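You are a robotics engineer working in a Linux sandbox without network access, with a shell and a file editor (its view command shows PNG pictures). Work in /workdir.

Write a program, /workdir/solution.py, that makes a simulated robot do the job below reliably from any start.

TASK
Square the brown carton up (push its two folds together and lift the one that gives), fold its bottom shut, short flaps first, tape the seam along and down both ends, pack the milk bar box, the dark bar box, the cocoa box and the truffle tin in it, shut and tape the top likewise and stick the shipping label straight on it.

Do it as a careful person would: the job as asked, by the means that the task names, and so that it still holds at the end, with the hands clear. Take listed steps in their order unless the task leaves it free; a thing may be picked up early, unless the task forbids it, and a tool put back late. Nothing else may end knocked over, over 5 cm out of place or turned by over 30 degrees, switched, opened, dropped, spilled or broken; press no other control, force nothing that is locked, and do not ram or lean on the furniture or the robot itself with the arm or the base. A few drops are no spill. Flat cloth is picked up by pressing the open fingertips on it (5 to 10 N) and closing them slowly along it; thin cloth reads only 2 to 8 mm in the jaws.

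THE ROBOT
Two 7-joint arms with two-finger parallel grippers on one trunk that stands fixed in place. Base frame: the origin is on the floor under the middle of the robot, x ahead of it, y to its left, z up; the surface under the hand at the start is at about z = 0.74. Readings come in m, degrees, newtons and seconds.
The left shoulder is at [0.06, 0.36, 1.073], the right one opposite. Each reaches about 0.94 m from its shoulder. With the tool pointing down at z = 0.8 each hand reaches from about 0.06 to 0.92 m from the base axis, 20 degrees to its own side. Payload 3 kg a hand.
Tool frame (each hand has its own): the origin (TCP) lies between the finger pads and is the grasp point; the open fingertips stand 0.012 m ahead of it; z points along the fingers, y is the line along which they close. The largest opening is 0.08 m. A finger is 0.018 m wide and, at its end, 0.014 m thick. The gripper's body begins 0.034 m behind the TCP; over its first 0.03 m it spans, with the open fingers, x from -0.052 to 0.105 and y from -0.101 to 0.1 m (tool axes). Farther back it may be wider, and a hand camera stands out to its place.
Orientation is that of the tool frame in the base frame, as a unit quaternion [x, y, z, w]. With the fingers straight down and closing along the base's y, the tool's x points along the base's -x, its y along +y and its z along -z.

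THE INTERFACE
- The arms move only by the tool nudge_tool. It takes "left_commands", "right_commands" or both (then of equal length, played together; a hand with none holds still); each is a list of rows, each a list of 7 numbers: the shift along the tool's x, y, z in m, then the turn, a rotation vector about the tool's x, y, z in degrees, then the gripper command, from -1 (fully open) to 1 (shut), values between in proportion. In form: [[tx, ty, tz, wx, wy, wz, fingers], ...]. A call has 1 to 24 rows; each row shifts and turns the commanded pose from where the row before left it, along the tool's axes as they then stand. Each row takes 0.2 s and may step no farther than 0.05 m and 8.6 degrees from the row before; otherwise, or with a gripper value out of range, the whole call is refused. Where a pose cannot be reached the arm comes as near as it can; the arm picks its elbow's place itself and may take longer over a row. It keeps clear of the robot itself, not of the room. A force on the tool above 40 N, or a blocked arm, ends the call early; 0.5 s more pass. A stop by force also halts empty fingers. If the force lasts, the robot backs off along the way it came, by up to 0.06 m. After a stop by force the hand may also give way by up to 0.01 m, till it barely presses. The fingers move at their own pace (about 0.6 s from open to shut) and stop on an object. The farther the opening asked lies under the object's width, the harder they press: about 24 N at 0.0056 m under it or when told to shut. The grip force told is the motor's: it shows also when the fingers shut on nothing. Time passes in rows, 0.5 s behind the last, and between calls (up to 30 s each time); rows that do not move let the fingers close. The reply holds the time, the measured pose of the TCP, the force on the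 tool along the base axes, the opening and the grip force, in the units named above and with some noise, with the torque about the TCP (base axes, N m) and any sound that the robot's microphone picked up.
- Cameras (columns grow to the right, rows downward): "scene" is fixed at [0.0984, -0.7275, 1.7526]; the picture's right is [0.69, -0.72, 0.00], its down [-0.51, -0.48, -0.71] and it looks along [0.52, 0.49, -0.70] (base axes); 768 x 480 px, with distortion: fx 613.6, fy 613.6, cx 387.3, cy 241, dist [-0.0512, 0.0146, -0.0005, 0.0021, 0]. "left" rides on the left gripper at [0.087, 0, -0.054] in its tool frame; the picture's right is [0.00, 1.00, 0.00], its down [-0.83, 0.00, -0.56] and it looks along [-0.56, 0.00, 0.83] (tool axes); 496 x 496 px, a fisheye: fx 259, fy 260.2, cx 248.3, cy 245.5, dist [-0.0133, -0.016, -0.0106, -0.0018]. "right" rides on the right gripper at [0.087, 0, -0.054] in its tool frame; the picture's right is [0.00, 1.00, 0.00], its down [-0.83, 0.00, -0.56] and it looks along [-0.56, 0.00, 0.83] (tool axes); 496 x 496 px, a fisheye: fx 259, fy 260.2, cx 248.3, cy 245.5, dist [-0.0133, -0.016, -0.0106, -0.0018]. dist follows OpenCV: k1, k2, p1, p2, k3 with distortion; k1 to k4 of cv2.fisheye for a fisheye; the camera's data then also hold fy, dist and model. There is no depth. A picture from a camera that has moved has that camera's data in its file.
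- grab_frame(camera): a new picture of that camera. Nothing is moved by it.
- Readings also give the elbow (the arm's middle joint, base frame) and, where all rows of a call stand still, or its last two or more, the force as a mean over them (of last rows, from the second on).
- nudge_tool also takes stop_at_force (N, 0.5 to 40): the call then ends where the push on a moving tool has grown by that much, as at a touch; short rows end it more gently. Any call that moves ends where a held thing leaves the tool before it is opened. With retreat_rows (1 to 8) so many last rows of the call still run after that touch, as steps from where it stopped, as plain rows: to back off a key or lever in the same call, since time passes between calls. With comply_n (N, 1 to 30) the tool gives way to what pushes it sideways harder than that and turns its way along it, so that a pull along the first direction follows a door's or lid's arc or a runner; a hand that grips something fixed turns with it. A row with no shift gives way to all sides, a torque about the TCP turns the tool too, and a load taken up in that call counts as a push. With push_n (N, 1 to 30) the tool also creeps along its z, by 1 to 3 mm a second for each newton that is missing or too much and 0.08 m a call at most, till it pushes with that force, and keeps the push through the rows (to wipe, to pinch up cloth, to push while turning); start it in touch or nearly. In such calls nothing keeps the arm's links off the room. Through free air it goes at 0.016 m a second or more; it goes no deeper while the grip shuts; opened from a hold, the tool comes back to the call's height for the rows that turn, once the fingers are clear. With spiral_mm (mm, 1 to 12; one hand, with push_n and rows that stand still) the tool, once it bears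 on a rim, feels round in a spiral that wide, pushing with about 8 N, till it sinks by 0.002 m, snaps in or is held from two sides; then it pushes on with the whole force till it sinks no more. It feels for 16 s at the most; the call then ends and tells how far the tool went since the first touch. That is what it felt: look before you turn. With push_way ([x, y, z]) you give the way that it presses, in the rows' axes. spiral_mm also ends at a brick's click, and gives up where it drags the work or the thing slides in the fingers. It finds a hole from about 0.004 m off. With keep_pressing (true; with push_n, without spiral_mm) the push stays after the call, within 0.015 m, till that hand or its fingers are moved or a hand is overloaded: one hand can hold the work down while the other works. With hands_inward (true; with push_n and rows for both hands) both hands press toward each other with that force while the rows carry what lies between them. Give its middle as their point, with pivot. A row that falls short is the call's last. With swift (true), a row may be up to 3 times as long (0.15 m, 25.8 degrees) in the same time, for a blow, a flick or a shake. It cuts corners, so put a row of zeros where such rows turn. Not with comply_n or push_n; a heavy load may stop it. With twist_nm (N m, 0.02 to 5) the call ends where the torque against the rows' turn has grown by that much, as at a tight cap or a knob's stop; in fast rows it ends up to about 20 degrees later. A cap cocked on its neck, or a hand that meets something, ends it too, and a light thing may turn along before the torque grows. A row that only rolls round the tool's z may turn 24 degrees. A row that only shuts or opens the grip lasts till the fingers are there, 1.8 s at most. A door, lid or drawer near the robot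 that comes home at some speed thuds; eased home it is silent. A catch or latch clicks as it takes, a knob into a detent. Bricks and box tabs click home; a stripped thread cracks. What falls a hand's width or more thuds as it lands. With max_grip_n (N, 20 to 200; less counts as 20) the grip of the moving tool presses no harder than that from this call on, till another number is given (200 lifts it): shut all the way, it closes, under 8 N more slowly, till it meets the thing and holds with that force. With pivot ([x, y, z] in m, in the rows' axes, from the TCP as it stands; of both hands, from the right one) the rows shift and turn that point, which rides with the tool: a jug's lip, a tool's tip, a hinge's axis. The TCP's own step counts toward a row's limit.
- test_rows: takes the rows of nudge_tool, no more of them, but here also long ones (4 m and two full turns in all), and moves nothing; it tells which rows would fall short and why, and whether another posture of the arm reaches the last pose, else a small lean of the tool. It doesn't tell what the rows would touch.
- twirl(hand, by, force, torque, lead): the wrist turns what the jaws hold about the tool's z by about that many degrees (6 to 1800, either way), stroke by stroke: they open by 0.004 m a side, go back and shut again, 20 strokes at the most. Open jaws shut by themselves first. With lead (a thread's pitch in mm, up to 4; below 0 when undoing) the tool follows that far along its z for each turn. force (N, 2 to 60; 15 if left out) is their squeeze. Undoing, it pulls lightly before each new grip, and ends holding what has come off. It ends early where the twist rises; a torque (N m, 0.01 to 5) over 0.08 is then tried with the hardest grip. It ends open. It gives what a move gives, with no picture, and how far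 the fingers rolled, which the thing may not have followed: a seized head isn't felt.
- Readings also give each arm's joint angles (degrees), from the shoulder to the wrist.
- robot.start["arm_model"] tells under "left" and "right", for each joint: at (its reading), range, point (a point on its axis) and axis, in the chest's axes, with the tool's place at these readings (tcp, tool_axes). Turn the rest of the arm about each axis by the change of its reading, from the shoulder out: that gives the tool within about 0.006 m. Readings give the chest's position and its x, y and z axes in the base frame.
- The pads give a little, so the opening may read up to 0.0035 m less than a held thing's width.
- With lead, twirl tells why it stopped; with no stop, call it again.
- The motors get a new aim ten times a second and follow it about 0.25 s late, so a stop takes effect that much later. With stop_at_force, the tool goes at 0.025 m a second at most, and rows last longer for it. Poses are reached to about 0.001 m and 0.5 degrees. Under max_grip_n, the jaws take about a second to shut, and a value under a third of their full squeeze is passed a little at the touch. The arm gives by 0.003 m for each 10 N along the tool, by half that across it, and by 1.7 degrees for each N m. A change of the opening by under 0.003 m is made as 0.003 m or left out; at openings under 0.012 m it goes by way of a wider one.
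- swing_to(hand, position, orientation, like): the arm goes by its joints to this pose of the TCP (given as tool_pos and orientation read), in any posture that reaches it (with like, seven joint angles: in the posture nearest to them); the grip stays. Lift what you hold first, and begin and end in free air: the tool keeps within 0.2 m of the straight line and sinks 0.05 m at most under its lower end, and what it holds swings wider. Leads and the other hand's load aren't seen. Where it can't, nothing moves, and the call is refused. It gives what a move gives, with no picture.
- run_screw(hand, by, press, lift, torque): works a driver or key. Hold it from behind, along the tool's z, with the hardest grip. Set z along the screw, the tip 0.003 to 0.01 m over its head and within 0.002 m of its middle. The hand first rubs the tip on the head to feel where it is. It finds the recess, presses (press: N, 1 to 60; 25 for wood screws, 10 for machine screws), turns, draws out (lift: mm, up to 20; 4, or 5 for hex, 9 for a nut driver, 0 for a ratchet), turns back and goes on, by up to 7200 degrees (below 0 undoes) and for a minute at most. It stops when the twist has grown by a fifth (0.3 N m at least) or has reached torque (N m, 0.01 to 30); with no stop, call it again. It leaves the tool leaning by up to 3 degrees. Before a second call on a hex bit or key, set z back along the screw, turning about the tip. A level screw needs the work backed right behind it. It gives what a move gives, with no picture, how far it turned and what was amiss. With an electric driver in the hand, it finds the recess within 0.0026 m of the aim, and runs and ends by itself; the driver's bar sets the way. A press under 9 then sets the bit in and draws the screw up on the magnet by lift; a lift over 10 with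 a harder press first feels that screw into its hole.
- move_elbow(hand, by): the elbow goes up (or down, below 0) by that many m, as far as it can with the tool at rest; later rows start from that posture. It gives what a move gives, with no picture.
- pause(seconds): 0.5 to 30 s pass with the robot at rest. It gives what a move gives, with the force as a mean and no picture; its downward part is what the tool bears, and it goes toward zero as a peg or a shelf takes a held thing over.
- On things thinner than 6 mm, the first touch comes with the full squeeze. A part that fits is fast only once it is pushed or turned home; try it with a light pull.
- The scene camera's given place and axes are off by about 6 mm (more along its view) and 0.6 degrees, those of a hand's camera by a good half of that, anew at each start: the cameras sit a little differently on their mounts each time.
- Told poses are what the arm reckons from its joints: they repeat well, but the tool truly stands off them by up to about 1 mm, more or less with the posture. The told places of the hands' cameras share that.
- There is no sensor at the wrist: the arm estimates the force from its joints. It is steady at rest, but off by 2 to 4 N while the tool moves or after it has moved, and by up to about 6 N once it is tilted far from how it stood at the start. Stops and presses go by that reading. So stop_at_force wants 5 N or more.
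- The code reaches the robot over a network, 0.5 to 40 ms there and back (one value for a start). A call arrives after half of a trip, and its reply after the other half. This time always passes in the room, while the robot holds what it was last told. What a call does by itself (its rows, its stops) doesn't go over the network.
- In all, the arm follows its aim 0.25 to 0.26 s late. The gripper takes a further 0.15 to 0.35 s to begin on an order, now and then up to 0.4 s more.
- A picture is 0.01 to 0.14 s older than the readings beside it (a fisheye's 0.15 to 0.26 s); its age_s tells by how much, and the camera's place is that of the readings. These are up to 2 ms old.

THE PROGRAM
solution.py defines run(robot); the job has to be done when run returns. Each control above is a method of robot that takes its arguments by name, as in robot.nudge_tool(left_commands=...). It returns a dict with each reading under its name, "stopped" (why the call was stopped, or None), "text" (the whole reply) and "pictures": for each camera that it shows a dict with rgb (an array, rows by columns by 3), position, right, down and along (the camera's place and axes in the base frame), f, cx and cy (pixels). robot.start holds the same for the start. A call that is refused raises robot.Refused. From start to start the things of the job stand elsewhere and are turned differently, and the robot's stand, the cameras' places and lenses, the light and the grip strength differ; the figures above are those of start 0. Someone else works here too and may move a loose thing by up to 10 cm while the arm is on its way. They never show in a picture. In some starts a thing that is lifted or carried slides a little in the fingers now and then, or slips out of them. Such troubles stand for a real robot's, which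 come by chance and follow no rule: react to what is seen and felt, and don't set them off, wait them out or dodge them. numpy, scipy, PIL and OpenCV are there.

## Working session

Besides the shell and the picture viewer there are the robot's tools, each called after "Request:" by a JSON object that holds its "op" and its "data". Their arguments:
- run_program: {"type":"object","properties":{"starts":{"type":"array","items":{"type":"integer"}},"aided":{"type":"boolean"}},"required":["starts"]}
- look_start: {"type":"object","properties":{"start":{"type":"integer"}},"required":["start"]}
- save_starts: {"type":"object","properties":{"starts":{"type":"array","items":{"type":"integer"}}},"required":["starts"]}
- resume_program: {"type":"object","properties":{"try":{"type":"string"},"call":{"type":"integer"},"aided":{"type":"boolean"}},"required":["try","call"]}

Start 0 reads:
time_s: 0.0
left_tool_pos: [0.6232, 0.3, 1.0273]
left_orientation: [0.0, 1.0, 0.0, 0.0]
left_force: [0.0, 0.0, 0.0]
left_wrist_torque: [0.0, 0.0, 0.0]
left_finger_gap: 0.08
left_finger_force: 0.0
left_joint angles: [4.1, 5.7, 2.0, 118.1, -0.2, 56.2, 6.3]
left_elbow: [0.173, 0.349, 1.379]
right_tool_pos: [0.6192, -0.2576, 1.0568]
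right_orientation: [0.0, 1.0, 0.0, 0.0]
right_force: [0.0, 0.0, 0.0]
right_wrist_torque: [0.0, 0.0, 0.0]
right_finger_gap: 0.08
right_finger_force: 0.0
right_joint angles: [5.5, 4.3, 5.0, 115.3, -0.4, 60.4, 10.6]
right_elbow: [0.1649, -0.3431, 1.3822]
chest position: [0.0001, -0.0001, 1.0731]
chest axes: [[1.0, 0.0, 0.0], [0.0, 1.0, 0.0], [0.0, 0.0, 1.0]]
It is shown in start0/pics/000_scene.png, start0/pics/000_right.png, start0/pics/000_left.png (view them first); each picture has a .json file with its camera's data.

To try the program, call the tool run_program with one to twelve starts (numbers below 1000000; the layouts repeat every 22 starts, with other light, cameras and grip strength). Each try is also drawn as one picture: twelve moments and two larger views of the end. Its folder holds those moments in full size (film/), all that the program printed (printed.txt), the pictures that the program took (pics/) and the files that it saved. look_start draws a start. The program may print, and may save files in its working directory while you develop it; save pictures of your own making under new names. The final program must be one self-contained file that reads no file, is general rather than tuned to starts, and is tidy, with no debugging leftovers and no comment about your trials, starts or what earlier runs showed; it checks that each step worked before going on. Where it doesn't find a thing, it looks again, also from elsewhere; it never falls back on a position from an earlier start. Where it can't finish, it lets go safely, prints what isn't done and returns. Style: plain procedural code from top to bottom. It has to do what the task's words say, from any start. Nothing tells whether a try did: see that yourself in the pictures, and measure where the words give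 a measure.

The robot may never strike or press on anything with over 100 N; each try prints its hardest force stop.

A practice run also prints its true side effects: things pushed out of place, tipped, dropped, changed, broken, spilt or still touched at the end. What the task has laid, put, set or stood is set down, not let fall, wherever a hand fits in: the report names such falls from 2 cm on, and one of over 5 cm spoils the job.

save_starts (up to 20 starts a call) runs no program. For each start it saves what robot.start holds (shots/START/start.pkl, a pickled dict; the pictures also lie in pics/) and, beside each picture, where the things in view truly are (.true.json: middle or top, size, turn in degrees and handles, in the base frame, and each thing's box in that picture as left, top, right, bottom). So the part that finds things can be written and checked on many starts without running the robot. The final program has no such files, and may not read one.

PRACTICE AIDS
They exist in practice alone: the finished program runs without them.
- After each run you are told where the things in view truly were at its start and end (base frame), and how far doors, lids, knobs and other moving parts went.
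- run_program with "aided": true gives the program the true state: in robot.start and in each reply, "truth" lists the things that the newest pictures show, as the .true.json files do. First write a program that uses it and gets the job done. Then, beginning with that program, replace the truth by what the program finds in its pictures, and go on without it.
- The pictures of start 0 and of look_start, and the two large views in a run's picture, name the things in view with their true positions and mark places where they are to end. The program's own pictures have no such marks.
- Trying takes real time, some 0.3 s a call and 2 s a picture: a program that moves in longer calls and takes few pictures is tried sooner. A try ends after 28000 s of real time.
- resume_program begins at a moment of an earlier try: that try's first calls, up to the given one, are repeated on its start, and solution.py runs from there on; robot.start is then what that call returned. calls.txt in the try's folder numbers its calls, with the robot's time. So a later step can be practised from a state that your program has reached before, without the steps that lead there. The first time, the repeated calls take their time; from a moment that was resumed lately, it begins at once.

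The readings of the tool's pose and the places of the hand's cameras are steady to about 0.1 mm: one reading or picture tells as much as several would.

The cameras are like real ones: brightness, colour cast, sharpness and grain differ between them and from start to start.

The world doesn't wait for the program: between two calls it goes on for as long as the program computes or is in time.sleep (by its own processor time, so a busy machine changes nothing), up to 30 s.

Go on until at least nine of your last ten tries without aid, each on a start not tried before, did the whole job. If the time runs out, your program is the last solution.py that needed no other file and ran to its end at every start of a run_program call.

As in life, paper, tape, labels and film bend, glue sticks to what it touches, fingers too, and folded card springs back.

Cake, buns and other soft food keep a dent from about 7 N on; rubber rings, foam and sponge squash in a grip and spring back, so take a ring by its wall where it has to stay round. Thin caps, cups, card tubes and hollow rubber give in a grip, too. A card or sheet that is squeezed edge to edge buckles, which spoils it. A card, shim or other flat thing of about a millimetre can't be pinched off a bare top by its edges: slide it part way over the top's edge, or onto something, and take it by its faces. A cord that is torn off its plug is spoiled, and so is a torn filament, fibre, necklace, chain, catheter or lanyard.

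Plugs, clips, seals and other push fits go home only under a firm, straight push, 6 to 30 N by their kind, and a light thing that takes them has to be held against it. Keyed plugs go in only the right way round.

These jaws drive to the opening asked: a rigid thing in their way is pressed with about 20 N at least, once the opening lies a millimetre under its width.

```bash
cd /workdir && ls -laR . | head -50 && cat start0/pics/*.json && nproc && free -g && python3 -c "import cv2, scipy, numpy, sys; print(cv2.__version__, scipy.__version__, numpy.__version__, sys.version)"
```

```text
.:
total 16
drwxr-xr-x  4 agent agent 4096 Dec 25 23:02 .
drwxr-xr-x 22 root  root  4096 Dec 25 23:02 ..
drwxr-xr-x  2 agent agent 4096 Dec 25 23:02 pics
drwxr-xr-x  3 agent agent 4096 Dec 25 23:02 start0

./pics:
total 8
drwxr-xr-x 2 agent agent 4096 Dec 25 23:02 .
drwxr-xr-x 4 agent agent 4096 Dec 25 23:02 ..

./start0:
total 12
drwxr-xr-x 3 agent agent 4096 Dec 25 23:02 .
drwxr-xr-x 4 agent agent 4096 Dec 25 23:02 ..
drwxr-xr-x 2 agent agent 4096 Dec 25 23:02 pics

./start0/pics:
total 1224
drwxr-xr-x 2 agent agent   4096 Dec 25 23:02 .
drwxr-xr-x 3 agent agent   4096 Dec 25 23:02 ..
-rw-r--r-- 1 agent agent    273 Jan  1  1970 000_left.json
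-rw-r--r-- 1 agent agent 313550 Jan  1  1970 000_left.png
-rw-r--r-- 1 agent agent    274 Jan  1  1970 000_right.json
-rw-r--r-- 1 agent agent 319956 Jan  1  1970 000_right.png
-rw-r--r-- 1 agent agent    277 Jan  1  1970 000_scene.json
-rw-r--r-- 1 agent agent 593690 Jan  1  1970 000_scene.png
{"position": [0.5384, 0.3006, 1.0807], "right": [-0.0007, 1.0, 0.0005], "down": [0.8265, 0.0004, 0.5629], "along": [0.5629, 0.0008, -0.8265], "f": 259.0, "cx": 248.3, "cy": 245.5, "fy": 260.2, "dist": [-0.0133, -0.016, -0.0106, -0.0018], "model": "fisheye", "age_s": 0.187}{"position": [0.5333, -0.2587, 1.1098], "right": [-0.0014, 1.0, 0.0011], "down": [0.8267, 0.0006, 0.5626], "along": [0.5626, 0.0017, -0.8267], "f": 259.0, "cx": 248.3, "cy": 245.5, "fy": 260.2, "dist": [-0.0133, -0.016, -0.0106, -0.0018], "model": "fisheye", "age_s": 0.191}{"position": [0.0984, -0.7275, 1.7526], "right": [0.6913, -0.7225, 0.0], "down": [-0.5066, -0.4847, -0.7131], "along": [0.5152, 0.4929, -0.7011], "f": 613.6, "cx": 387.3, "cy": 241.0, "fy": 613.6, "dist": [-0.0512, 0.0146, -0.0005, 0.0021, 0], "model": "radial", "age_s": 0.07}2
               total        used        free      shared  buff/cache   available
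Mem:               3           0           3           0           0           3
Swap:              0           0           0
4.12.0 1.16.1 2.3.5 3.13.15 (main, Aug  5 2026, 12:25:43) [GCC 15.3.0]
```

View /workdir/start0/pics/000_scene.png

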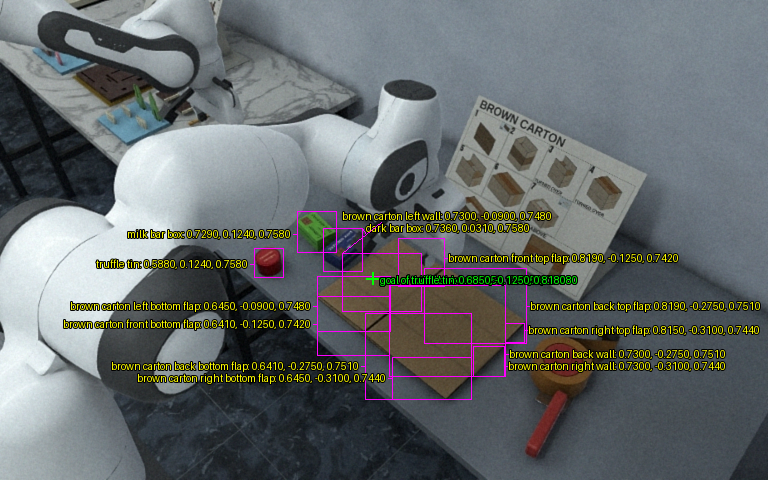

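View /workdir/start0/pics/000_right.png

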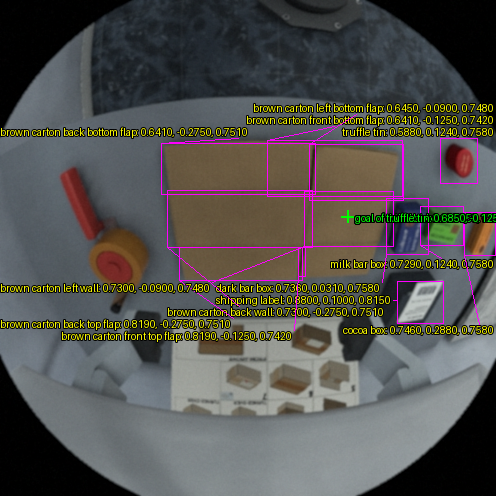

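View /workdir/start0/pics/000_left.png

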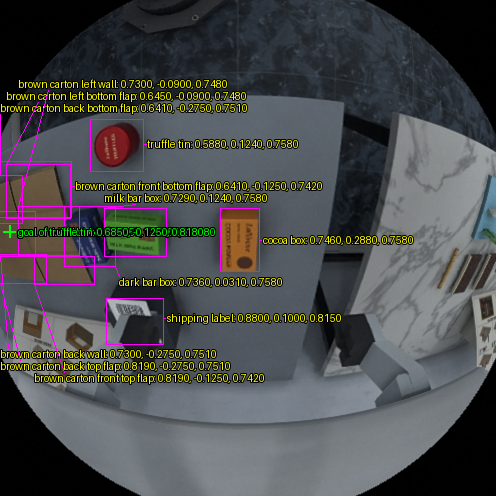

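Request:
{"op": "save_starts", "data": {"starts": [0,1,2,3,4,5,6,7,8,9,10,11,12,13,14,15,16,17,18,19]}}

```text
shots/0: start.pkl, pics/000_scene.true.json, pics/000_right.true.json, pics/000_left.true.json
shots/1: start.pkl, pics/000_scene.true.json, pics/000_right.true.json, pics/000_left.true.json
shots/2: start.pkl, pics/000_scene.true.json, pics/000_right.true.json, pics/000_left.true.json
shots/3: start.pkl, pics/000_scene.true.json, pics/000_right.true.json, pics/000_left.true.json
shots/4: start.pkl, pics/000_scene.true.json, pics/000_right.true.json, pics/000_left.true.json
shots/5: start.pkl, pics/000_scene.true.json, pics/000_right.true.json, pics/000_left.true.json
shots/6: start.pkl, pics/000_scene.true.json, pics/000_right.true.json, pics/000_left.true.json
shots/7: start.pkl, pics/000_scene.true.json, pics/000_right.true.json, pics/000_left.true.json
shots/8: start.pkl, pics/000_scene.true.json, pics/000_right.true.json, pics/000_left.true.json
shots/9: start.pkl, pics/000_scene.true.json, pics/000_right.true.json, pics/000_left.true.json
shots/10: start.pkl, pics/000_scene.true.json, pics/000_right.true.json, pics/000_left.true.json
shots/11: start.pkl, pics/000_scene.true.json, pics/000_right.true.json, pics/000_left.true.json
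shots/12: start.pkl, pics/000_scene.true.json, pics/000_right.true.json, pics/000_left.true.json
shots/13: start.pkl, pics/000_scene.true.json, pics/000_right.true.json, pics/000_left.true.json
shots/14: start.pkl, pics/000_scene.true.json, pics/000_right.true.json, pics/000_left.true.json
shots/15: start.pkl, pics/000_scene.true.json, pics/000_right.true.json, pics/000_left.true.json
shots/16: start.pkl, pics/000_scene.true.json, pics/000_right.true.json, pics/000_left.true.json
shots/17: start.pkl, pics/000_scene.true.json, pics/000_right.true.json, pics/000_left.true.json
shots/18: start.pkl, pics/000_scene.true.json, pics/000_right.true.json, pics/000_left.true.json
shots/19: start.pkl, pics/000_scene.true.json, pics/000_right.true.json, pics/000_left.true.json
```

```bash
cd /workdir && ls -R shots | head -40; cat shots/0/pics/*scene*.true.json
```

```text
shots:
0
1
10
11
12
13
14
15
16
17
18
19
2
3
4
5
6
7
8
9

shots/0:
pics
start.pkl

shots/0/pics:
000_left.json
000_left.png
000_left.true.json
000_right.json
000_right.png
000_right.true.json
000_scene.json
000_scene.png
000_scene.true.json

shots/1:
pics
start.pkl
{"time_s": 0.0, "things": [{"name": "milk bar box", "centre": [0.729, 0.124, 0.758], "size": [0.09, 0.052, 0.036], "yaw": 82.0, "tilt": 0, "foot_top_z": [0.74, 0.776], "box": [297, 211, 336, 252]}, {"name": "brown carton inside", "top": [0.685, -0.125, 0.818], "size": [0.208, 0.138], "yaw": -90.0}, {"name": "dark bar box", "centre": [0.736, 0.031, 0.758], "size": [0.09, 0.052, 0.036], "yaw": -175.0, "tilt": 0, "foot_top_z": [0.74, 0.776], "box": [323, 228, 362, 271]}, {"name": "cocoa box", "centre": [0.746, 0.288, 0.758], "size": [0.09, 0.052, 0.036], "yaw": -2.0, "tilt": 0, "foot_top_z": [0.74, 0.776]}, {"name": "truffle tin", "centre": [0.588, 0.124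, 0.758], "size": [0.057, 0.057, 0.037], "yaw": 180.0, "tilt": 0, "foot_top_z": [0.74, 0.777], "box": [254, 248, 283, 277]}, {"name": "shipping label", "centre": [0.88, 0.1, 0.815], "size": [0.076, 0.114, 0.0], "yaw": -90.0, "tilt": 0, "foot_top_z": [0.814, 0.816]}, {"name": "brown carton back bottom flap", "centre": [0.641, -0.275, 0.751], "handles": [[0.611, -0.311, 0.751]], "moves": "turns", "axis": [0.0, -1.0, 0.0], "pivot": [0.679, -0.275, 0.751], "now": 0.0, "shut_open": [90.0, 0.0], "box": [365, 313, 471, 399]}, {"name": "brown carton right bottom flap", "centre": [0.645, -0.31, 0.744], "handles": [[0.615, -0.286, 0.744]], "moves": "turns", "axis": [0.0, 1.0, -0.03], "pivot": [0.683, -0.31, 0.744], "now": -0.0, "shut_open": [90.0, 0.0], "box": [392, 357, 471, 399]}, {"name": "brown carton back wall", "centre": [0.73, -0.275, 0.751], "moves": "turns", "axis": [-1.0, 0.0, 0.0], "pivot": [0.73, -0.385, 0.749], "now": 178.0, "shut_open": [90.0, 0.0], "box": [389, 285, 505, 376]}, {"name": "brown carton right wall", "centre": [0.73, -0.31, 0.744], "moves": "turns", "axis": [-1.0, 0.0, 0.0], "pivot": [0.73, -0.235, 0.743], "now": 2.0, "shut_open": [90.0, 0.0], "box": [473, 346, 504, 376]}, {"name": "brown carton front bottom flap", "centre": [0.641, -0.125, 0.742], "handles": [[0.611, -0.089, 0.742]], "moves": "turns", "axis": [0.0, 1.0, 0.0], "pivot": [0.679, -0.125, 0.742], "now": 0.0, "shut_open": [90.0, 0.0], "box": [317, 296, 389, 355]}, {"name": "brown carton left bottom flap", "centre": [0.645, -0.09, 0.748], "handles": [[0.615, -0.114, 0.749]], "moves": "turns", "axis": [0.0, -1.0, 0.03], "pivot": [0.683, -0.09, 0.748], "now": 0.0, "shut_open": [90.0, 0.0], "box": [317, 276, 390, 331]}, {"name": "brown carton back top flap", "centre": [0.819, -0.275, 0.751], "handles":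 [[0.849, -0.275, 0.751]], "moves": "turns", "axis": [0.0, 1.0, 0.0], "pivot": [0.781, -0.275, 0.751], "now": 0.0, "shut_open": [90.0, 0.0], "box": [424, 268, 526, 343]}, {"name": "brown carton left wall", "centre": [0.73, -0.09, 0.748], "moves": "turns", "axis": [-1.0, 0.0, 0.0], "pivot": [0.73, -0.165, 0.749], "now": 2.0, "shut_open": [90.0, 0.0], "box": [342, 253, 421, 311]}, {"name": "brown carton right top flap", "centre": [0.815, -0.31, 0.744], "handles": [[0.845, -0.31, 0.744]], "moves": "turns", "axis": [0.0, -1.0, 0.03], "pivot": [0.777, -0.31, 0.744], "now": -0.0, "shut_open": [90.0, 0.0], "box": [505, 323, 524, 342]}, {"name": "brown carton front top flap", "centre": [0.819, -0.125, 0.742], "handles": [[0.849, -0.125, 0.742]], "moves": "turns", "axis": [0.0, -1.0, 0.0], "pivot": [0.781, -0.125, 0.742], "now": 0.0, "shut_open": [90.0, 0.0], "box": [398, 238, 444, 286]}]}
```

```bash
cd /workdir && cat > /workdir/tools_show.py << 'EOF'
import json, glob, sys
for s in range(20):
    th={}
    for c in ['scene','left','right']:
        for t in json.load(open(f'shots/{s}/pics/000_{c}.true.json'))['things']:
            th[t['name']]=t
    print('---',s)
    for n in sorted(th):
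        t=th[n]
        if s>0 and 'flap' in n: continue
        print('  ',n,{k:v for k,v in t.items() if k not in('name','box','moves','shut_open','foot_top_z')})
EOF
python3 tools_show.py
```

```text
--- 0
   brown carton back bottom flap {'centre': [0.641, -0.275, 0.751], 'handles': [[0.611, -0.311, 0.751]], 'axis': [0.0, -1.0, 0.0], 'pivot': [0.679, -0.275, 0.751], 'now': 0.0}
   brown carton back top flap {'centre': [0.819, -0.275, 0.751], 'handles': [[0.849, -0.275, 0.751]], 'axis': [0.0, 1.0, 0.0], 'pivot': [0.781, -0.275, 0.751], 'now': 0.0}
   brown carton back wall {'centre': [0.73, -0.275, 0.751], 'axis': [-1.0, 0.0, 0.0], 'pivot': [0.73, -0.385, 0.749], 'now': 178.0}
   brown carton front bottom flap {'centre': [0.641, -0.125, 0.742], 'handles': [[0.611, -0.089, 0.742]], 'axis': [0.0, 1.0, 0.0], 'pivot': [0.679, -0.125, 0.742], 'now': 0.0}
   brown carton front top flap {'centre': [0.819, -0.125, 0.742], 'handles': [[0.849, -0.125, 0.742]], 'axis': [0.0, -1.0, 0.0], 'pivot': [0.781, -0.125, 0.742], 'now': 0.0}
   brown carton inside {'top': [0.685, -0.125, 0.818], 'size': [0.208, 0.138], 'yaw': -90.0}
   brown carton left bottom flap {'centre': [0.645, -0.09, 0.748], 'handles': [[0.615, -0.114, 0.749]], 'axis': [0.0, -1.0, 0.03], 'pivot': [0.683, -0.09, 0.748], 'now': 0.0}
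   brown carton left wall {'centre': [0.73, -0.09, 0.748], 'axis': [-1.0, 0.0, 0.0], 'pivot': [0.73, -0.165, 0.749], 'now': 2.0}
   brown carton right bottom flap {'centre': [0.645, -0.31, 0.744], 'handles': [[0.615, -0.286, 0.744]], 'axis': [0.0, 1.0, -0.03], 'pivot': [0.683, -0.31, 0.744], 'now': -0.0}
   brown carton right top flap {'centre': [0.815, -0.31, 0.744], 'handles': [[0.845, -0.31, 0.744]], 'axis': [0.0, -1.0, 0.03], 'pivot': [0.777, -0.31, 0.744], 'now': -0.0}
   brown carton right wall {'centre': [0.73, -0.31, 0.744], 'axis': [-1.0, 0.0, 0.0], 'pivot': [0.73, -0.235, 0.743], 'now': 2.0}
   cocoa box {'centre': [0.746, 0.288, 0.758], 'size': [0.09, 0.052, 0.036], 'yaw': -2.0, 'tilt': 0}
   dark bar box {'centre': [0.736, 0.031, 0.758], 'size': [0.09, 0.052, 0.036], 'yaw': -175.0, 'tilt': 0}
   milk bar box {'centre': [0.729, 0.124, 0.758], 'size': [0.09, 0.052, 0.036], 'yaw': 82.0, 'tilt': 0}
   shipping label {'centre': [0.88, 0.1, 0.815], 'size': [0.076, 0.114, 0.0], 'yaw': -90.0, 'tilt': 0}
   truffle tin {'centre': [0.588, 0.124, 0.758], 'size': [0.057, 0.057, 0.037], 'yaw': 180.0, 'tilt': 0}
--- 1
   brown carton {'centre': [0.734, -0.224, 0.742], 'size': [0.22, 0.101, 0.004], 'yaw': -109.0, 'tilt': 0}
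   brown carton back wall {'centre': [0.684, -0.365, 0.751], 'axis': [-0.94, 0.33, 0.0], 'pivot': [0.647, -0.469, 0.749], 'now': 178.0}
   brown carton inside {'top': [0.691, -0.209, 0.818], 'size': [0.208, 0.138], 'yaw': -109.0}
   brown carton left wall {'centre': [0.745, -0.191, 0.748], 'axis': [-0.94, 0.33, 0.0], 'pivot': [0.72, -0.262, 0.749], 'now': 2.0}
   brown carton right wall {'centre': [0.672, -0.399, 0.744], 'axis': [-0.94, 0.33, 0.0], 'pivot': [0.697, -0.328, 0.743], 'now': 2.0}
   cocoa box {'centre': [0.632, 0.203, 0.758], 'size': [0.09, 0.052, 0.036], 'yaw': -17.0, 'tilt': 0}
   dark bar box {'centre': [0.613, 0.116, 0.758], 'size': [0.09, 0.052, 0.036], 'yaw': 171.0, 'tilt': 0}
   milk bar box {'centre': [0.628, 0.01, 0.758], 'size': [0.09, 0.052, 0.036], 'yaw': 97.0, 'tilt': 0}
   shipping label {'centre': [0.832, 0.075, 0.815], 'size': [0.076, 0.114, 0.0], 'yaw': -92.0, 'tilt': 0}
   truffle tin {'centre': [0.75, 0.242, 0.758], 'size': [0.057, 0.057, 0.037], 'yaw': -70.0, 'tilt': 0}
--- 2
   brown carton {'centre': [0.699, -0.081, 0.742], 'size': [0.22, 0.101, 0.004], 'yaw': -69.0, 'tilt': 0}
   brown carton back wall {'centre': [0.753, -0.221, 0.751], 'axis': [-0.93, -0.36, 0.0], 'pivot': [0.793, -0.323, 0.749], 'now': 178.0}
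   brown carton inside {'top': [0.657, -0.097, 0.818], 'size': [0.208, 0.138], 'yaw': -69.0}
   brown carton left wall {'centre': [0.686, -0.048, 0.748], 'axis': [-0.93, -0.36, 0.0], 'pivot': [0.713, -0.118, 0.749], 'now': 2.0}
   cocoa box {'centre': [0.789, 0.193, 0.758], 'size': [0.09, 0.052, 0.036], 'yaw': 140.0, 'tilt': 0}
   dark bar box {'centre': [0.771, 0.092, 0.758], 'size': [0.09, 0.052, 0.036], 'yaw': 7.0, 'tilt': 0}
   milk bar box {'centre': [0.671, 0.136, 0.758], 'size': [0.09, 0.052, 0.036], 'yaw': 91.0, 'tilt': 0}
   shipping label {'centre': [0.915, 0.199, 0.815], 'size': [0.076, 0.114, 0.0], 'yaw': -74.0, 'tilt': 0}
   truffle tin {'centre': [0.657, 0.298, 0.758], 'size': [0.057, 0.057, 0.037], 'yaw': 135.0, 'tilt': 0}
--- 3
   brown carton {'centre': [0.738, -0.21, 0.742], 'size': [0.22, 0.101, 0.004], 'yaw': -83.0, 'tilt': 0}
   brown carton back wall {'centre': [0.757, -0.359, 0.751], 'axis': [-0.99, -0.13, 0.0], 'pivot': [0.771, -0.468, 0.749], 'now': 178.0}
   brown carton inside {'top': [0.694, -0.216, 0.818], 'size': [0.208, 0.138], 'yaw': -83.0}
   brown carton left wall {'centre': [0.734, -0.176, 0.748], 'axis': [-0.99, -0.13, 0.0], 'pivot': [0.743, -0.25, 0.749], 'now': 2.0}
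   brown carton right wall {'centre': [0.762, -0.394, 0.744], 'axis': [-0.99, -0.13, 0.0], 'pivot': [0.752, -0.319, 0.743], 'now': 2.0}
   cocoa box {'centre': [0.723, 0.105, 0.758], 'size': [0.09, 0.052, 0.036], 'yaw': -116.0, 'tilt': 0}
   dark bar box {'centre': [0.746, -0.005, 0.758], 'size': [0.09, 0.052, 0.036], 'yaw': 20.0, 'tilt': 0}
   milk bar box {'centre': [0.61, 0.017, 0.758], 'size': [0.09, 0.052, 0.036], 'yaw': 29.0, 'tilt': 0}
   shipping label {'centre': [0.869, 0.136, 0.815], 'size': [0.076, 0.114, 0.0], 'yaw': -94.0, 'tilt': 0}
   truffle tin {'centre': [0.61, 0.19, 0.758], 'size': [0.057, 0.057, 0.037], 'yaw': 12.0, 'tilt': 0}
--- 4
   brown carton {'centre': [0.692, -0.07, 0.742], 'size': [0.22, 0.101, 0.004], 'yaw': -80.0, 'tilt': 0}
   brown carton back wall {'centre': [0.718, -0.217, 0.751], 'axis': [-0.98, -0.17, 0.0], 'pivot': [0.737, -0.326, 0.749], 'now': 178.0}
   brown carton inside {'top': [0.648, -0.077, 0.818], 'size': [0.208, 0.138], 'yaw': -80.0}
   brown carton left wall {'centre': [0.686, -0.035, 0.748], 'axis': [-0.98, -0.17, 0.0], 'pivot': [0.699, -0.109, 0.749], 'now': 2.0}
   brown carton right wall {'centre': [0.724, -0.252, 0.744], 'axis': [-0.98, -0.17, 0.0], 'pivot': [0.711, -0.178, 0.743], 'now': 2.0}
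   cocoa box {'centre': [0.827, 0.309, 0.758], 'size': [0.09, 0.052, 0.036], 'yaw': -117.0, 'tilt': 0}
   dark bar box {'centre': [0.792, 0.14, 0.758], 'size': [0.09, 0.052, 0.036], 'yaw': -97.0, 'tilt': 0}
   milk bar box {'centre': [0.613, 0.117, 0.758], 'size': [0.09, 0.052, 0.036], 'yaw': 86.0, 'tilt': 0}
   shipping label {'centre': [0.927, 0.165, 0.815], 'size': [0.076, 0.114, 0.0], 'yaw': -89.0, 'tilt': 0}
   truffle tin {'centre': [0.641, 0.265, 0.758], 'size': [0.057, 0.057, 0.037], 'yaw': -91.0, 'tilt': 0}
--- 5
   brown carton back wall {'centre': [0.73, -0.375, 0.751], 'axis': [-1.0, 0.0, 0.0], 'pivot': [0.73, -0.485, 0.749], 'now': 178.0}
   brown carton inside {'top': [0.685, -0.225, 0.818], 'size': [0.208, 0.138], 'yaw': -90.0}
   brown carton left wall {'centre': [0.73, -0.19, 0.748], 'axis': [-1.0, 0.0, 0.0], 'pivot': [0.73, -0.265, 0.749], 'now': 2.0}
   cocoa box {'centre': [0.748, 0.184, 0.758], 'size': [0.09, 0.052, 0.036], 'yaw': 120.0, 'tilt': 0}
   dark bar box {'centre': [0.715, -0.069, 0.758], 'size': [0.09, 0.052, 0.036], 'yaw': 175.0, 'tilt': 0}
   milk bar box {'centre': [0.627, 0.061, 0.758], 'size': [0.09, 0.052, 0.036], 'yaw': -120.0, 'tilt': 0}
   shipping label {'centre': [0.88, 0.0, 0.815], 'size': [0.076, 0.114, 0.0], 'yaw': -90.0, 'tilt': 0}
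   truffle tin {'centre': [0.601, 0.168, 0.758], 'size': [0.057, 0.057, 0.037], 'yaw': -159.0, 'tilt': 0}
--- 6
   brown carton {'centre': [0.726, -0.138, 0.742], 'size': [0.22, 0.101, 0.004], 'yaw': -97.0, 'tilt': 0}
   brown carton back wall {'centre': [0.709, -0.287, 0.751], 'axis': [-0.99, 0.12, 0.0], 'pivot': [0.696, -0.396, 0.749], 'now': 178.0}
   brown carton inside {'top': [0.682, -0.133, 0.818], 'size': [0.208, 0.138], 'yaw': -97.0}
   brown carton left wall {'centre': [0.73, -0.103, 0.748], 'axis': [-0.99, 0.12, 0.0], 'pivot': [0.721, -0.178, 0.749], 'now': 2.0}
   cocoa box {'centre': [0.744, 0.204, 0.758], 'size': [0.09, 0.052, 0.036], 'yaw': 2.0, 'tilt': 0}
   dark bar box {'centre': [0.747, 0.096, 0.758], 'size': [0.09, 0.052, 0.036], 'yaw': -97.0, 'tilt': 0}
   milk bar box {'centre': [0.606, 0.102, 0.758], 'size': [0.09, 0.052, 0.036], 'yaw': 65.0, 'tilt': 0}
   red tape gun {'centre': [0.76, -0.475, 0.769], 'size': [0.307, 0.125, 0.058], 'yaw': 3.0, 'tilt': 0, 'handles': [[0.668, -0.496, 0.769]]}
   shipping label {'centre': [0.888, 0.114, 0.815], 'size': [0.076, 0.114, 0.0], 'yaw': -103.0, 'tilt': 0}
   truffle tin {'centre': [0.602, 0.218, 0.758], 'size': [0.057, 0.057, 0.037], 'yaw': -46.0, 'tilt': 0}
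--- 7
   brown carton {'centre': [0.66, -0.052, 0.742], 'size': [0.22, 0.101, 0.004], 'yaw': -94.0, 'tilt': 0}
   brown carton back wall {'centre': [0.649, -0.202, 0.751], 'axis': [-1.0, 0.07, 0.0], 'pivot': [0.642, -0.312, 0.749], 'now': 178.0}
   brown carton inside {'top': [0.616, -0.049, 0.818], 'size': [0.208, 0.138], 'yaw': -94.0}
   brown carton left wall {'centre': [0.663, -0.017, 0.748], 'axis': [-1.0, 0.07, 0.0], 'pivot': [0.657, -0.092, 0.749], 'now': 2.0}
   cocoa box {'centre': [0.781, 0.165, 0.758], 'size': [0.09, 0.052, 0.036], 'yaw': -86.0, 'tilt': 0}
   dark bar box {'centre': [0.644, 0.29, 0.758], 'size': [0.09, 0.052, 0.036], 'yaw': 138.0, 'tilt': 0}
   label feeder {'centre': [0.917, 0.076, 0.777], 'size': [0.12, 0.118, 0.075], 'yaw': -84.0, 'tilt': 0}
   milk bar box {'centre': [0.664, 0.132, 0.758], 'size': [0.09, 0.052, 0.036], 'yaw': 174.0, 'tilt': 0}
   shipping label {'centre': [0.891, 0.073, 0.815], 'size': [0.076, 0.114, 0.0], 'yaw': -84.0, 'tilt': 0}
   truffle tin {'centre': [0.908, 0.221, 0.758], 'size': [0.057, 0.057, 0.037], 'yaw': 83.0, 'tilt': 0}
--- 8
   brown carton {'centre': [0.664, -0.25, 0.742], 'size': [0.22, 0.101, 0.004], 'yaw': -61.0, 'tilt': 0}
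   brown carton back wall {'centre': [0.737, -0.381, 0.751], 'axis': [-0.87, -0.49, 0.0], 'pivot': [0.79, -0.477, 0.749], 'now': 178.0}
   brown carton inside {'top': [0.625, -0.271, 0.818], 'size': [0.208, 0.138], 'yaw': -61.0}
   brown carton left wall {'centre': [0.647, -0.219, 0.748], 'axis': [-0.87, -0.49, 0.0], 'pivot': [0.683, -0.284, 0.749], 'now': 2.0}
   brown carton right wall {'centre': [0.754, -0.411, 0.744], 'axis': [-0.87, -0.49, 0.0], 'pivot': [0.717, -0.346, 0.743], 'now': 2.0}
   cocoa box {'centre': [0.691, 0.033, 0.758], 'size': [0.09, 0.052, 0.036], 'yaw': -112.0, 'tilt': 0}
   dark bar box {'centre': [0.808, 0.117, 0.758], 'size': [0.09, 0.052, 0.036], 'yaw': 159.0, 'tilt': 0}
   milk bar box {'centre': [0.599, 0.072, 0.758], 'size': [0.09, 0.052, 0.036], 'yaw': -100.0, 'tilt': 0}
   shipping label {'centre': [0.91, -0.05, 0.815], 'size': [0.076, 0.114, 0.0], 'yaw': -101.0, 'tilt': 0}
   truffle tin {'centre': [0.793, -0.021, 0.758], 'size': [0.057, 0.057, 0.037], 'yaw': -18.0, 'tilt': 0}
--- 9
   brown carton {'centre': [0.709, -0.14, 0.742], 'size': [0.22, 0.101, 0.004], 'yaw': -67.0, 'tilt': 0}
   brown carton back wall {'centre': [0.767, -0.279, 0.751], 'axis': [-0.92, -0.39, 0.0], 'pivot': [0.81, -0.38, 0.749], 'now': 178.0}
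   brown carton inside {'top': [0.668, -0.158, 0.818], 'size': [0.208, 0.138], 'yaw': -67.0}
   brown carton left wall {'centre': [0.696, -0.108, 0.748], 'axis': [-0.92, -0.39, 0.0], 'pivot': [0.725, -0.177, 0.749], 'now': 2.0}
   cocoa box {'centre': [0.743, 0.303, 0.758], 'size': [0.09, 0.052, 0.036], 'yaw': 69.0, 'tilt': 0}
   dark bar box {'centre': [0.808, 0.071, 0.758], 'size': [0.09, 0.052, 0.036], 'yaw': 86.0, 'tilt': 0}
   milk bar box {'centre': [0.669, 0.102, 0.758], 'size': [0.09, 0.052, 0.036], 'yaw': -146.0, 'tilt': 0}
   shipping label {'centre': [0.925, 0.176, 0.815], 'size': [0.076, 0.114, 0.0], 'yaw': -101.0, 'tilt': 0}
   truffle tin {'centre': [0.748, 0.207, 0.758], 'size': [0.057, 0.057, 0.037], 'yaw': 90.0, 'tilt': 0}
--- 10
   brown carton {'centre': [0.674, -0.276, 0.742], 'size': [0.22, 0.101, 0.004], 'yaw': -73.0, 'tilt': 0}
   brown carton back wall {'centre': [0.718, -0.419, 0.751], 'axis': [-0.96, -0.29, 0.0], 'pivot': [0.75, -0.524, 0.749], 'now': 178.0}
   brown carton inside {'top': [0.631, -0.289, 0.818], 'size': [0.208, 0.138], 'yaw': -73.0}
   brown carton left wall {'centre': [0.664, -0.242, 0.748], 'axis': [-0.96, -0.29, 0.0], 'pivot': [0.686, -0.314, 0.749], 'now': 2.0}
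   brown carton right wall {'centre': [0.728, -0.453, 0.744], 'axis': [-0.96, -0.29, 0.0], 'pivot': [0.706, -0.381, 0.743], 'now': 2.0}
   cocoa box {'centre': [0.665, 0.183, 0.758], 'size': [0.09, 0.052, 0.036], 'yaw': -142.0, 'tilt': 0}
   dark bar box {'centre': [0.624, 0.053, 0.758], 'size': [0.09, 0.052, 0.036], 'yaw': -14.0, 'tilt': 0}
   milk bar box {'centre': [0.638, -0.048, 0.758], 'size': [0.09, 0.052, 0.036], 'yaw': 84.0, 'tilt': 0}
   shipping label {'centre': [0.849, -0.039, 0.815], 'size': [0.076, 0.114, 0.0], 'yaw': -99.0, 'tilt': 0}
   truffle tin {'centre': [0.873, 0.094, 0.758], 'size': [0.057, 0.057, 0.037], 'yaw': -27.0, 'tilt': 0}
--- 11
   brown carton {'centre': [0.724, -0.2, 0.742], 'size': [0.22, 0.101, 0.004], 'yaw': -84.0, 'tilt': 0}
   brown carton back wall {'centre': [0.739, -0.349, 0.751], 'axis': [-1.0, -0.1, 0.0], 'pivot': [0.749, -0.458, 0.749], 'now': 178.0}
   brown carton inside {'top': [0.679, -0.204, 0.818], 'size': [0.208, 0.138], 'yaw': -84.0}
   brown carton left wall {'centre': [0.72, -0.165, 0.748], 'axis': [-1.0, -0.1, 0.0], 'pivot': [0.728, -0.239, 0.749], 'now': 2.0}
   cocoa box {'centre': [0.711, 0.191, 0.758], 'size': [0.09, 0.052, 0.036], 'yaw': 106.0, 'tilt': 0}
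   dark bar box {'centre': [0.73, 0.03, 0.758], 'size': [0.09, 0.052, 0.036], 'yaw': 166.0, 'tilt': 0}
   milk bar box {'centre': [0.609, 0.029, 0.758], 'size': [0.09, 0.052, 0.036], 'yaw': 110.0, 'tilt': 0}
   red tape gun {'centre': [0.819, -0.595, 0.769], 'size': [0.307, 0.125, 0.058], 'yaw': -14.0, 'tilt': 0, 'handles': [[0.725, -0.59, 0.769]]}
   shipping label {'centre': [0.909, 0.049, 0.815], 'size': [0.076, 0.114, 0.0], 'yaw': -90.0, 'tilt': 0}
   truffle tin {'centre': [0.608, 0.157, 0.758], 'size': [0.057, 0.057, 0.037], 'yaw': -12.0, 'tilt': 0}
--- 12
   brown carton {'centre': [0.732, -0.157, 0.742], 'size': [0.22, 0.101, 0.004], 'yaw': -94.0, 'tilt': 0}
   brown carton back wall {'centre': [0.721, -0.306, 0.751], 'axis': [-1.0, 0.07, 0.0], 'pivot': [0.713, -0.416, 0.749], 'now': 178.0}
   brown carton inside {'top': [0.687, -0.154, 0.818], 'size': [0.208, 0.138], 'yaw': -94.0}
   brown carton left wall {'centre': [0.734, -0.122, 0.748], 'axis': [-1.0, 0.07, 0.0], 'pivot': [0.729, -0.197, 0.749], 'now': 2.0}
   brown carton right wall {'centre': [0.718, -0.342, 0.744], 'axis': [-1.0, 0.07, 0.0], 'pivot': [0.724, -0.267, 0.743], 'now': 2.0}
   cocoa box {'centre': [0.837, 0.226, 0.758], 'size': [0.09, 0.052, 0.036], 'yaw': -38.0, 'tilt': 0}
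   dark bar box {'centre': [0.76, 0.071, 0.758], 'size': [0.09, 0.052, 0.036], 'yaw': 165.0, 'tilt': 0}
   milk bar box {'centre': [0.641, 0.049, 0.758], 'size': [0.09, 0.052, 0.036], 'yaw': 100.0, 'tilt': 0}
   shipping label {'centre': [0.88, 0.1, 0.815], 'size': [0.076, 0.114, 0.0], 'yaw': -90.0, 'tilt': 0}
   truffle tin {'centre': [0.71, 0.228, 0.758], 'size': [0.057, 0.057, 0.037], 'yaw': -72.0, 'tilt': 0}
--- 13
   brown carton back wall {'centre': [0.676, -0.334, 0.751], 'axis': [-0.96, 0.28, 0.0], 'pivot': [0.645, -0.439, 0.749], 'now': 178.0}
   brown carton inside {'top': [0.675, -0.177, 0.818], 'size': [0.208, 0.138], 'yaw': -106.0}
   brown carton left wall {'centre': [0.728, -0.156, 0.748], 'axis': [-0.96, 0.28, 0.0], 'pivot': [0.707, -0.228, 0.749], 'now': 2.0}
   brown carton right wall {'centre': [0.666, -0.368, 0.744], 'axis': [-0.96, 0.28, 0.0], 'pivot': [0.687, -0.296, 0.743], 'now': 2.0}
   cocoa box {'centre': [0.75, 0.247, 0.758], 'size': [0.09, 0.052, 0.036], 'yaw': 126.0, 'tilt': 0}
   dark bar box {'centre': [0.763, 0.044, 0.758], 'size': [0.09, 0.052, 0.036], 'yaw': 103.0, 'tilt': 0}
   milk bar box {'centre': [0.666, 0.006, 0.758], 'size': [0.09, 0.052, 0.036], 'yaw': -111.0, 'tilt': 0}
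   shipping label {'centre': [0.875, 0.068, 0.815], 'size': [0.076, 0.114, 0.0], 'yaw': -121.0, 'tilt': 0}
   truffle tin {'centre': [0.639, 0.156, 0.758], 'size': [0.057, 0.057, 0.037], 'yaw': 87.0, 'tilt': 0}
--- 14
   brown carton {'centre': [0.672, -0.282, 0.742], 'size': [0.22, 0.101, 0.004], 'yaw': -57.0, 'tilt': 0}
   brown carton back wall {'centre': [0.754, -0.407, 0.751], 'axis': [-0.83, -0.55, 0.0], 'pivot': [0.815, -0.499, 0.749], 'now': 178.0}
   brown carton inside {'top': [0.634, -0.307, 0.818], 'size': [0.208, 0.138], 'yaw': -57.0}
   brown carton left wall {'centre': [0.652, -0.253, 0.748], 'axis': [-0.83, -0.55, 0.0], 'pivot': [0.694, -0.316, 0.749], 'now': 2.0}
   cocoa box {'centre': [0.817, 0.198, 0.758], 'size': [0.09, 0.052, 0.036], 'yaw': 51.0, 'tilt': 0}
   dark bar box {'centre': [0.762, 0.002, 0.758], 'size': [0.09, 0.052, 0.036], 'yaw': 98.0, 'tilt': 0}
   label feeder {'centre': [0.888, -0.002, 0.777], 'size': [0.12, 0.118, 0.075], 'yaw': -106.0, 'tilt': 0}
   milk bar box {'centre': [0.676, -0.032, 0.758], 'size': [0.09, 0.052, 0.036], 'yaw': -86.0, 'tilt': 0}
   shipping label {'centre': [0.863, 0.006, 0.815], 'size': [0.076, 0.114, 0.0], 'yaw': -106.0, 'tilt': 0}
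   truffle tin {'centre': [0.679, 0.141, 0.758], 'size': [0.057, 0.057, 0.037], 'yaw': -85.0, 'tilt': 0}
--- 15
   brown carton {'centre': [0.733, -0.249, 0.742], 'size': [0.22, 0.101, 0.004], 'yaw': -105.0, 'tilt': 0}
   brown carton back wall {'centre': [0.693, -0.393, 0.751], 'axis': [-0.96, 0.27, 0.0], 'pivot': [0.664, -0.499, 0.749], 'now': 178.0}
   brown carton inside {'top': [0.69, -0.237, 0.818], 'size': [0.208, 0.138], 'yaw': -105.0}
   brown carton left wall {'centre': [0.742, -0.215, 0.748], 'axis': [-0.96, 0.27, 0.0], 'pivot': [0.722, -0.287, 0.749], 'now': 2.0}
   cocoa box {'centre': [0.759, 0.147, 0.758], 'size': [0.09, 0.052, 0.036], 'yaw': 29.0, 'tilt': 0}
   dark bar box {'centre': [0.629, 0.101, 0.758], 'size': [0.09, 0.052, 0.036], 'yaw': 88.0, 'tilt': 0}
   milk bar box {'centre': [0.612, -0.054, 0.758], 'size': [0.09, 0.052, 0.036], 'yaw': 168.0, 'tilt': 0}
   shipping label {'centre': [0.858, -0.004, 0.815], 'size': [0.076, 0.114, 0.0], 'yaw': -89.0, 'tilt': 0}
   truffle tin {'centre': [0.753, 0.037, 0.758], 'size': [0.057, 0.057, 0.037], 'yaw': 132.0, 'tilt': 0}
--- 16
   brown carton {'centre': [0.667, -0.185, 0.742], 'size': [0.22, 0.101, 0.004], 'yaw': -88.0, 'tilt': 0}
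   brown carton inside {'top': [0.623, -0.187, 0.818], 'size': [0.208, 0.138], 'yaw': -88.0}
   chocolate fence {'centre': [0.67, 0.87, 0.762], 'size': [0.046, 0.006, 0.037], 'yaw': -90.0, 'tilt': 0}
   cocoa box {'centre': [0.858, 0.211, 0.758], 'size': [0.09, 0.052, 0.036], 'yaw': -155.0, 'tilt': 0}
   dark bar box {'centre': [0.764, 0.0, 0.758], 'size': [0.09, 0.052, 0.036], 'yaw': -165.0, 'tilt': 0}
   lower tree half {'centre': [0.72, 0.87, 0.787], 'size': [0.054, 0.006, 0.087], 'yaw': -90.0, 'tilt': 0}
   milk bar box {'centre': [0.634, 0.059, 0.758], 'size': [0.09, 0.052, 0.036], 'yaw': 135.0, 'tilt': 0}
   shipping label {'centre': [0.904, 0.036, 0.815], 'size': [0.076, 0.114, 0.0], 'yaw': -104.0, 'tilt': 0}
   small slotted board {'centre': [0.67, 0.83, 0.746], 'size': [0.18, 0.15, 0.012], 'yaw': -90.0, 'tilt': 0}
   truffle tin {'centre': [0.712, 0.261, 0.758], 'size': [0.057, 0.057, 0.037], 'yaw': 69.0, 'tilt': 0}
   upper tree half {'centre': [0.72, 0.78, 0.794], 'size': [0.054, 0.006, 0.101], 'yaw': -90.0, 'tilt': 0}
--- 17
   brown carton {'centre': [0.746, -0.183, 0.742], 'size': [0.22, 0.101, 0.004], 'yaw': -103.0, 'tilt': 0}
   brown carton back wall {'centre': [0.712, -0.329, 0.751], 'axis': [-0.98, 0.22, 0.0], 'pivot': [0.688, -0.436, 0.749], 'now': 178.0}
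   brown carton inside {'top': [0.702, -0.173, 0.818], 'size': [0.208, 0.138], 'yaw': -103.0}
   brown carton left wall {'centre': [0.754, -0.149, 0.748], 'axis': [-0.98, 0.22, 0.0], 'pivot': [0.737, -0.222, 0.749], 'now': 2.0}
   brown carton right wall {'centre': [0.705, -0.364, 0.744], 'axis': [-0.98, 0.22, 0.0], 'pivot': [0.721, -0.29, 0.743], 'now': 2.0}
   cocoa box {'centre': [0.764, 0.173, 0.758], 'size': [0.09, 0.052, 0.036], 'yaw': -64.0, 'tilt': 0}
   dark bar box {'centre': [0.763, 0.004, 0.758], 'size': [0.09, 0.052, 0.036], 'yaw': 101.0, 'tilt': 0}
   milk bar box {'centre': [0.626, 0.053, 0.758], 'size': [0.09, 0.052, 0.036], 'yaw': 130.0, 'tilt': 0}
   shipping label {'centre': [0.876, 0.06, 0.815], 'size': [0.076, 0.114, 0.0], 'yaw': -92.0, 'tilt': 0}
   truffle tin {'centre': [0.644, 0.233, 0.758], 'size': [0.057, 0.057, 0.037], 'yaw': 41.0, 'tilt': 0}
--- 18
   brown carton {'centre': [0.758, -0.193, 0.742], 'size': [0.22, 0.101, 0.004], 'yaw': -103.0, 'tilt': 0}
   brown carton back wall {'centre': [0.724, -0.338, 0.751], 'axis': [-0.97, 0.23, 0.0], 'pivot': [0.699, -0.446, 0.749], 'now': 178.0}
   brown carton inside {'top': [0.715, -0.182, 0.818], 'size': [0.208, 0.138], 'yaw': -103.0}
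   brown carton left wall {'centre': [0.767, -0.158, 0.748], 'axis': [-0.97, 0.23, 0.0], 'pivot': [0.749, -0.231, 0.749], 'now': 2.0}
   brown carton right wall {'centre': [0.716, -0.373, 0.744], 'axis': [-0.97, 0.23, 0.0], 'pivot': [0.733, -0.3, 0.743], 'now': 2.0}
   cocoa box {'centre': [0.762, 0.265, 0.758], 'size': [0.09, 0.052, 0.036], 'yaw': 162.0, 'tilt': 0}
   dark bar box {'centre': [0.681, 0.031, 0.758], 'size': [0.09, 0.052, 0.036], 'yaw': 62.0, 'tilt': 0}
   milk bar box {'centre': [0.753, 0.143, 0.758], 'size': [0.09, 0.052, 0.036], 'yaw': 15.0, 'tilt': 0}
   shipping label {'centre': [0.9, 0.054, 0.815], 'size': [0.076, 0.114, 0.0], 'yaw': -100.0, 'tilt': 0}
   truffle tin {'centre': [0.602, 0.138, 0.758], 'size': [0.057, 0.057, 0.037], 'yaw': -7.0, 'tilt': 0}
--- 19
   brown carton {'centre': [0.73, -0.175, 0.742], 'size': [0.22, 0.101, 0.004], 'yaw': -90.0, 'tilt': 0}
   brown carton back wall {'centre': [0.73, -0.325, 0.751], 'axis': [-1.0, 0.0, 0.0], 'pivot': [0.73, -0.435, 0.749], 'now': 178.0}
   brown carton inside {'top': [0.685, -0.175, 0.818], 'size': [0.208, 0.138], 'yaw': -90.0}
   brown carton left wall {'centre': [0.73, -0.14, 0.748], 'axis': [-1.0, 0.0, 0.0], 'pivot': [0.73, -0.215, 0.749], 'now': 2.0}
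   cocoa box {'centre': [0.799, 0.175, 0.758], 'size': [0.09, 0.052, 0.036], 'yaw': -68.0, 'tilt': 0}
   dark bar box {'centre': [0.687, 0.228, 0.758], 'size': [0.09, 0.052, 0.036], 'yaw': -33.0, 'tilt': 0}
   milk bar box {'centre': [0.603, 0.048, 0.758], 'size': [0.09, 0.052, 0.036], 'yaw': -75.0, 'tilt': 0}
   shipping label {'centre': [0.88, 0.05, 0.815], 'size': [0.076, 0.114, 0.0], 'yaw': -90.0, 'tilt': 0}
   truffle tin {'centre': [0.71, 0.04, 0.758], 'size': [0.057, 0.057, 0.037], 'yaw': 24.0, 'tilt': 0}
```

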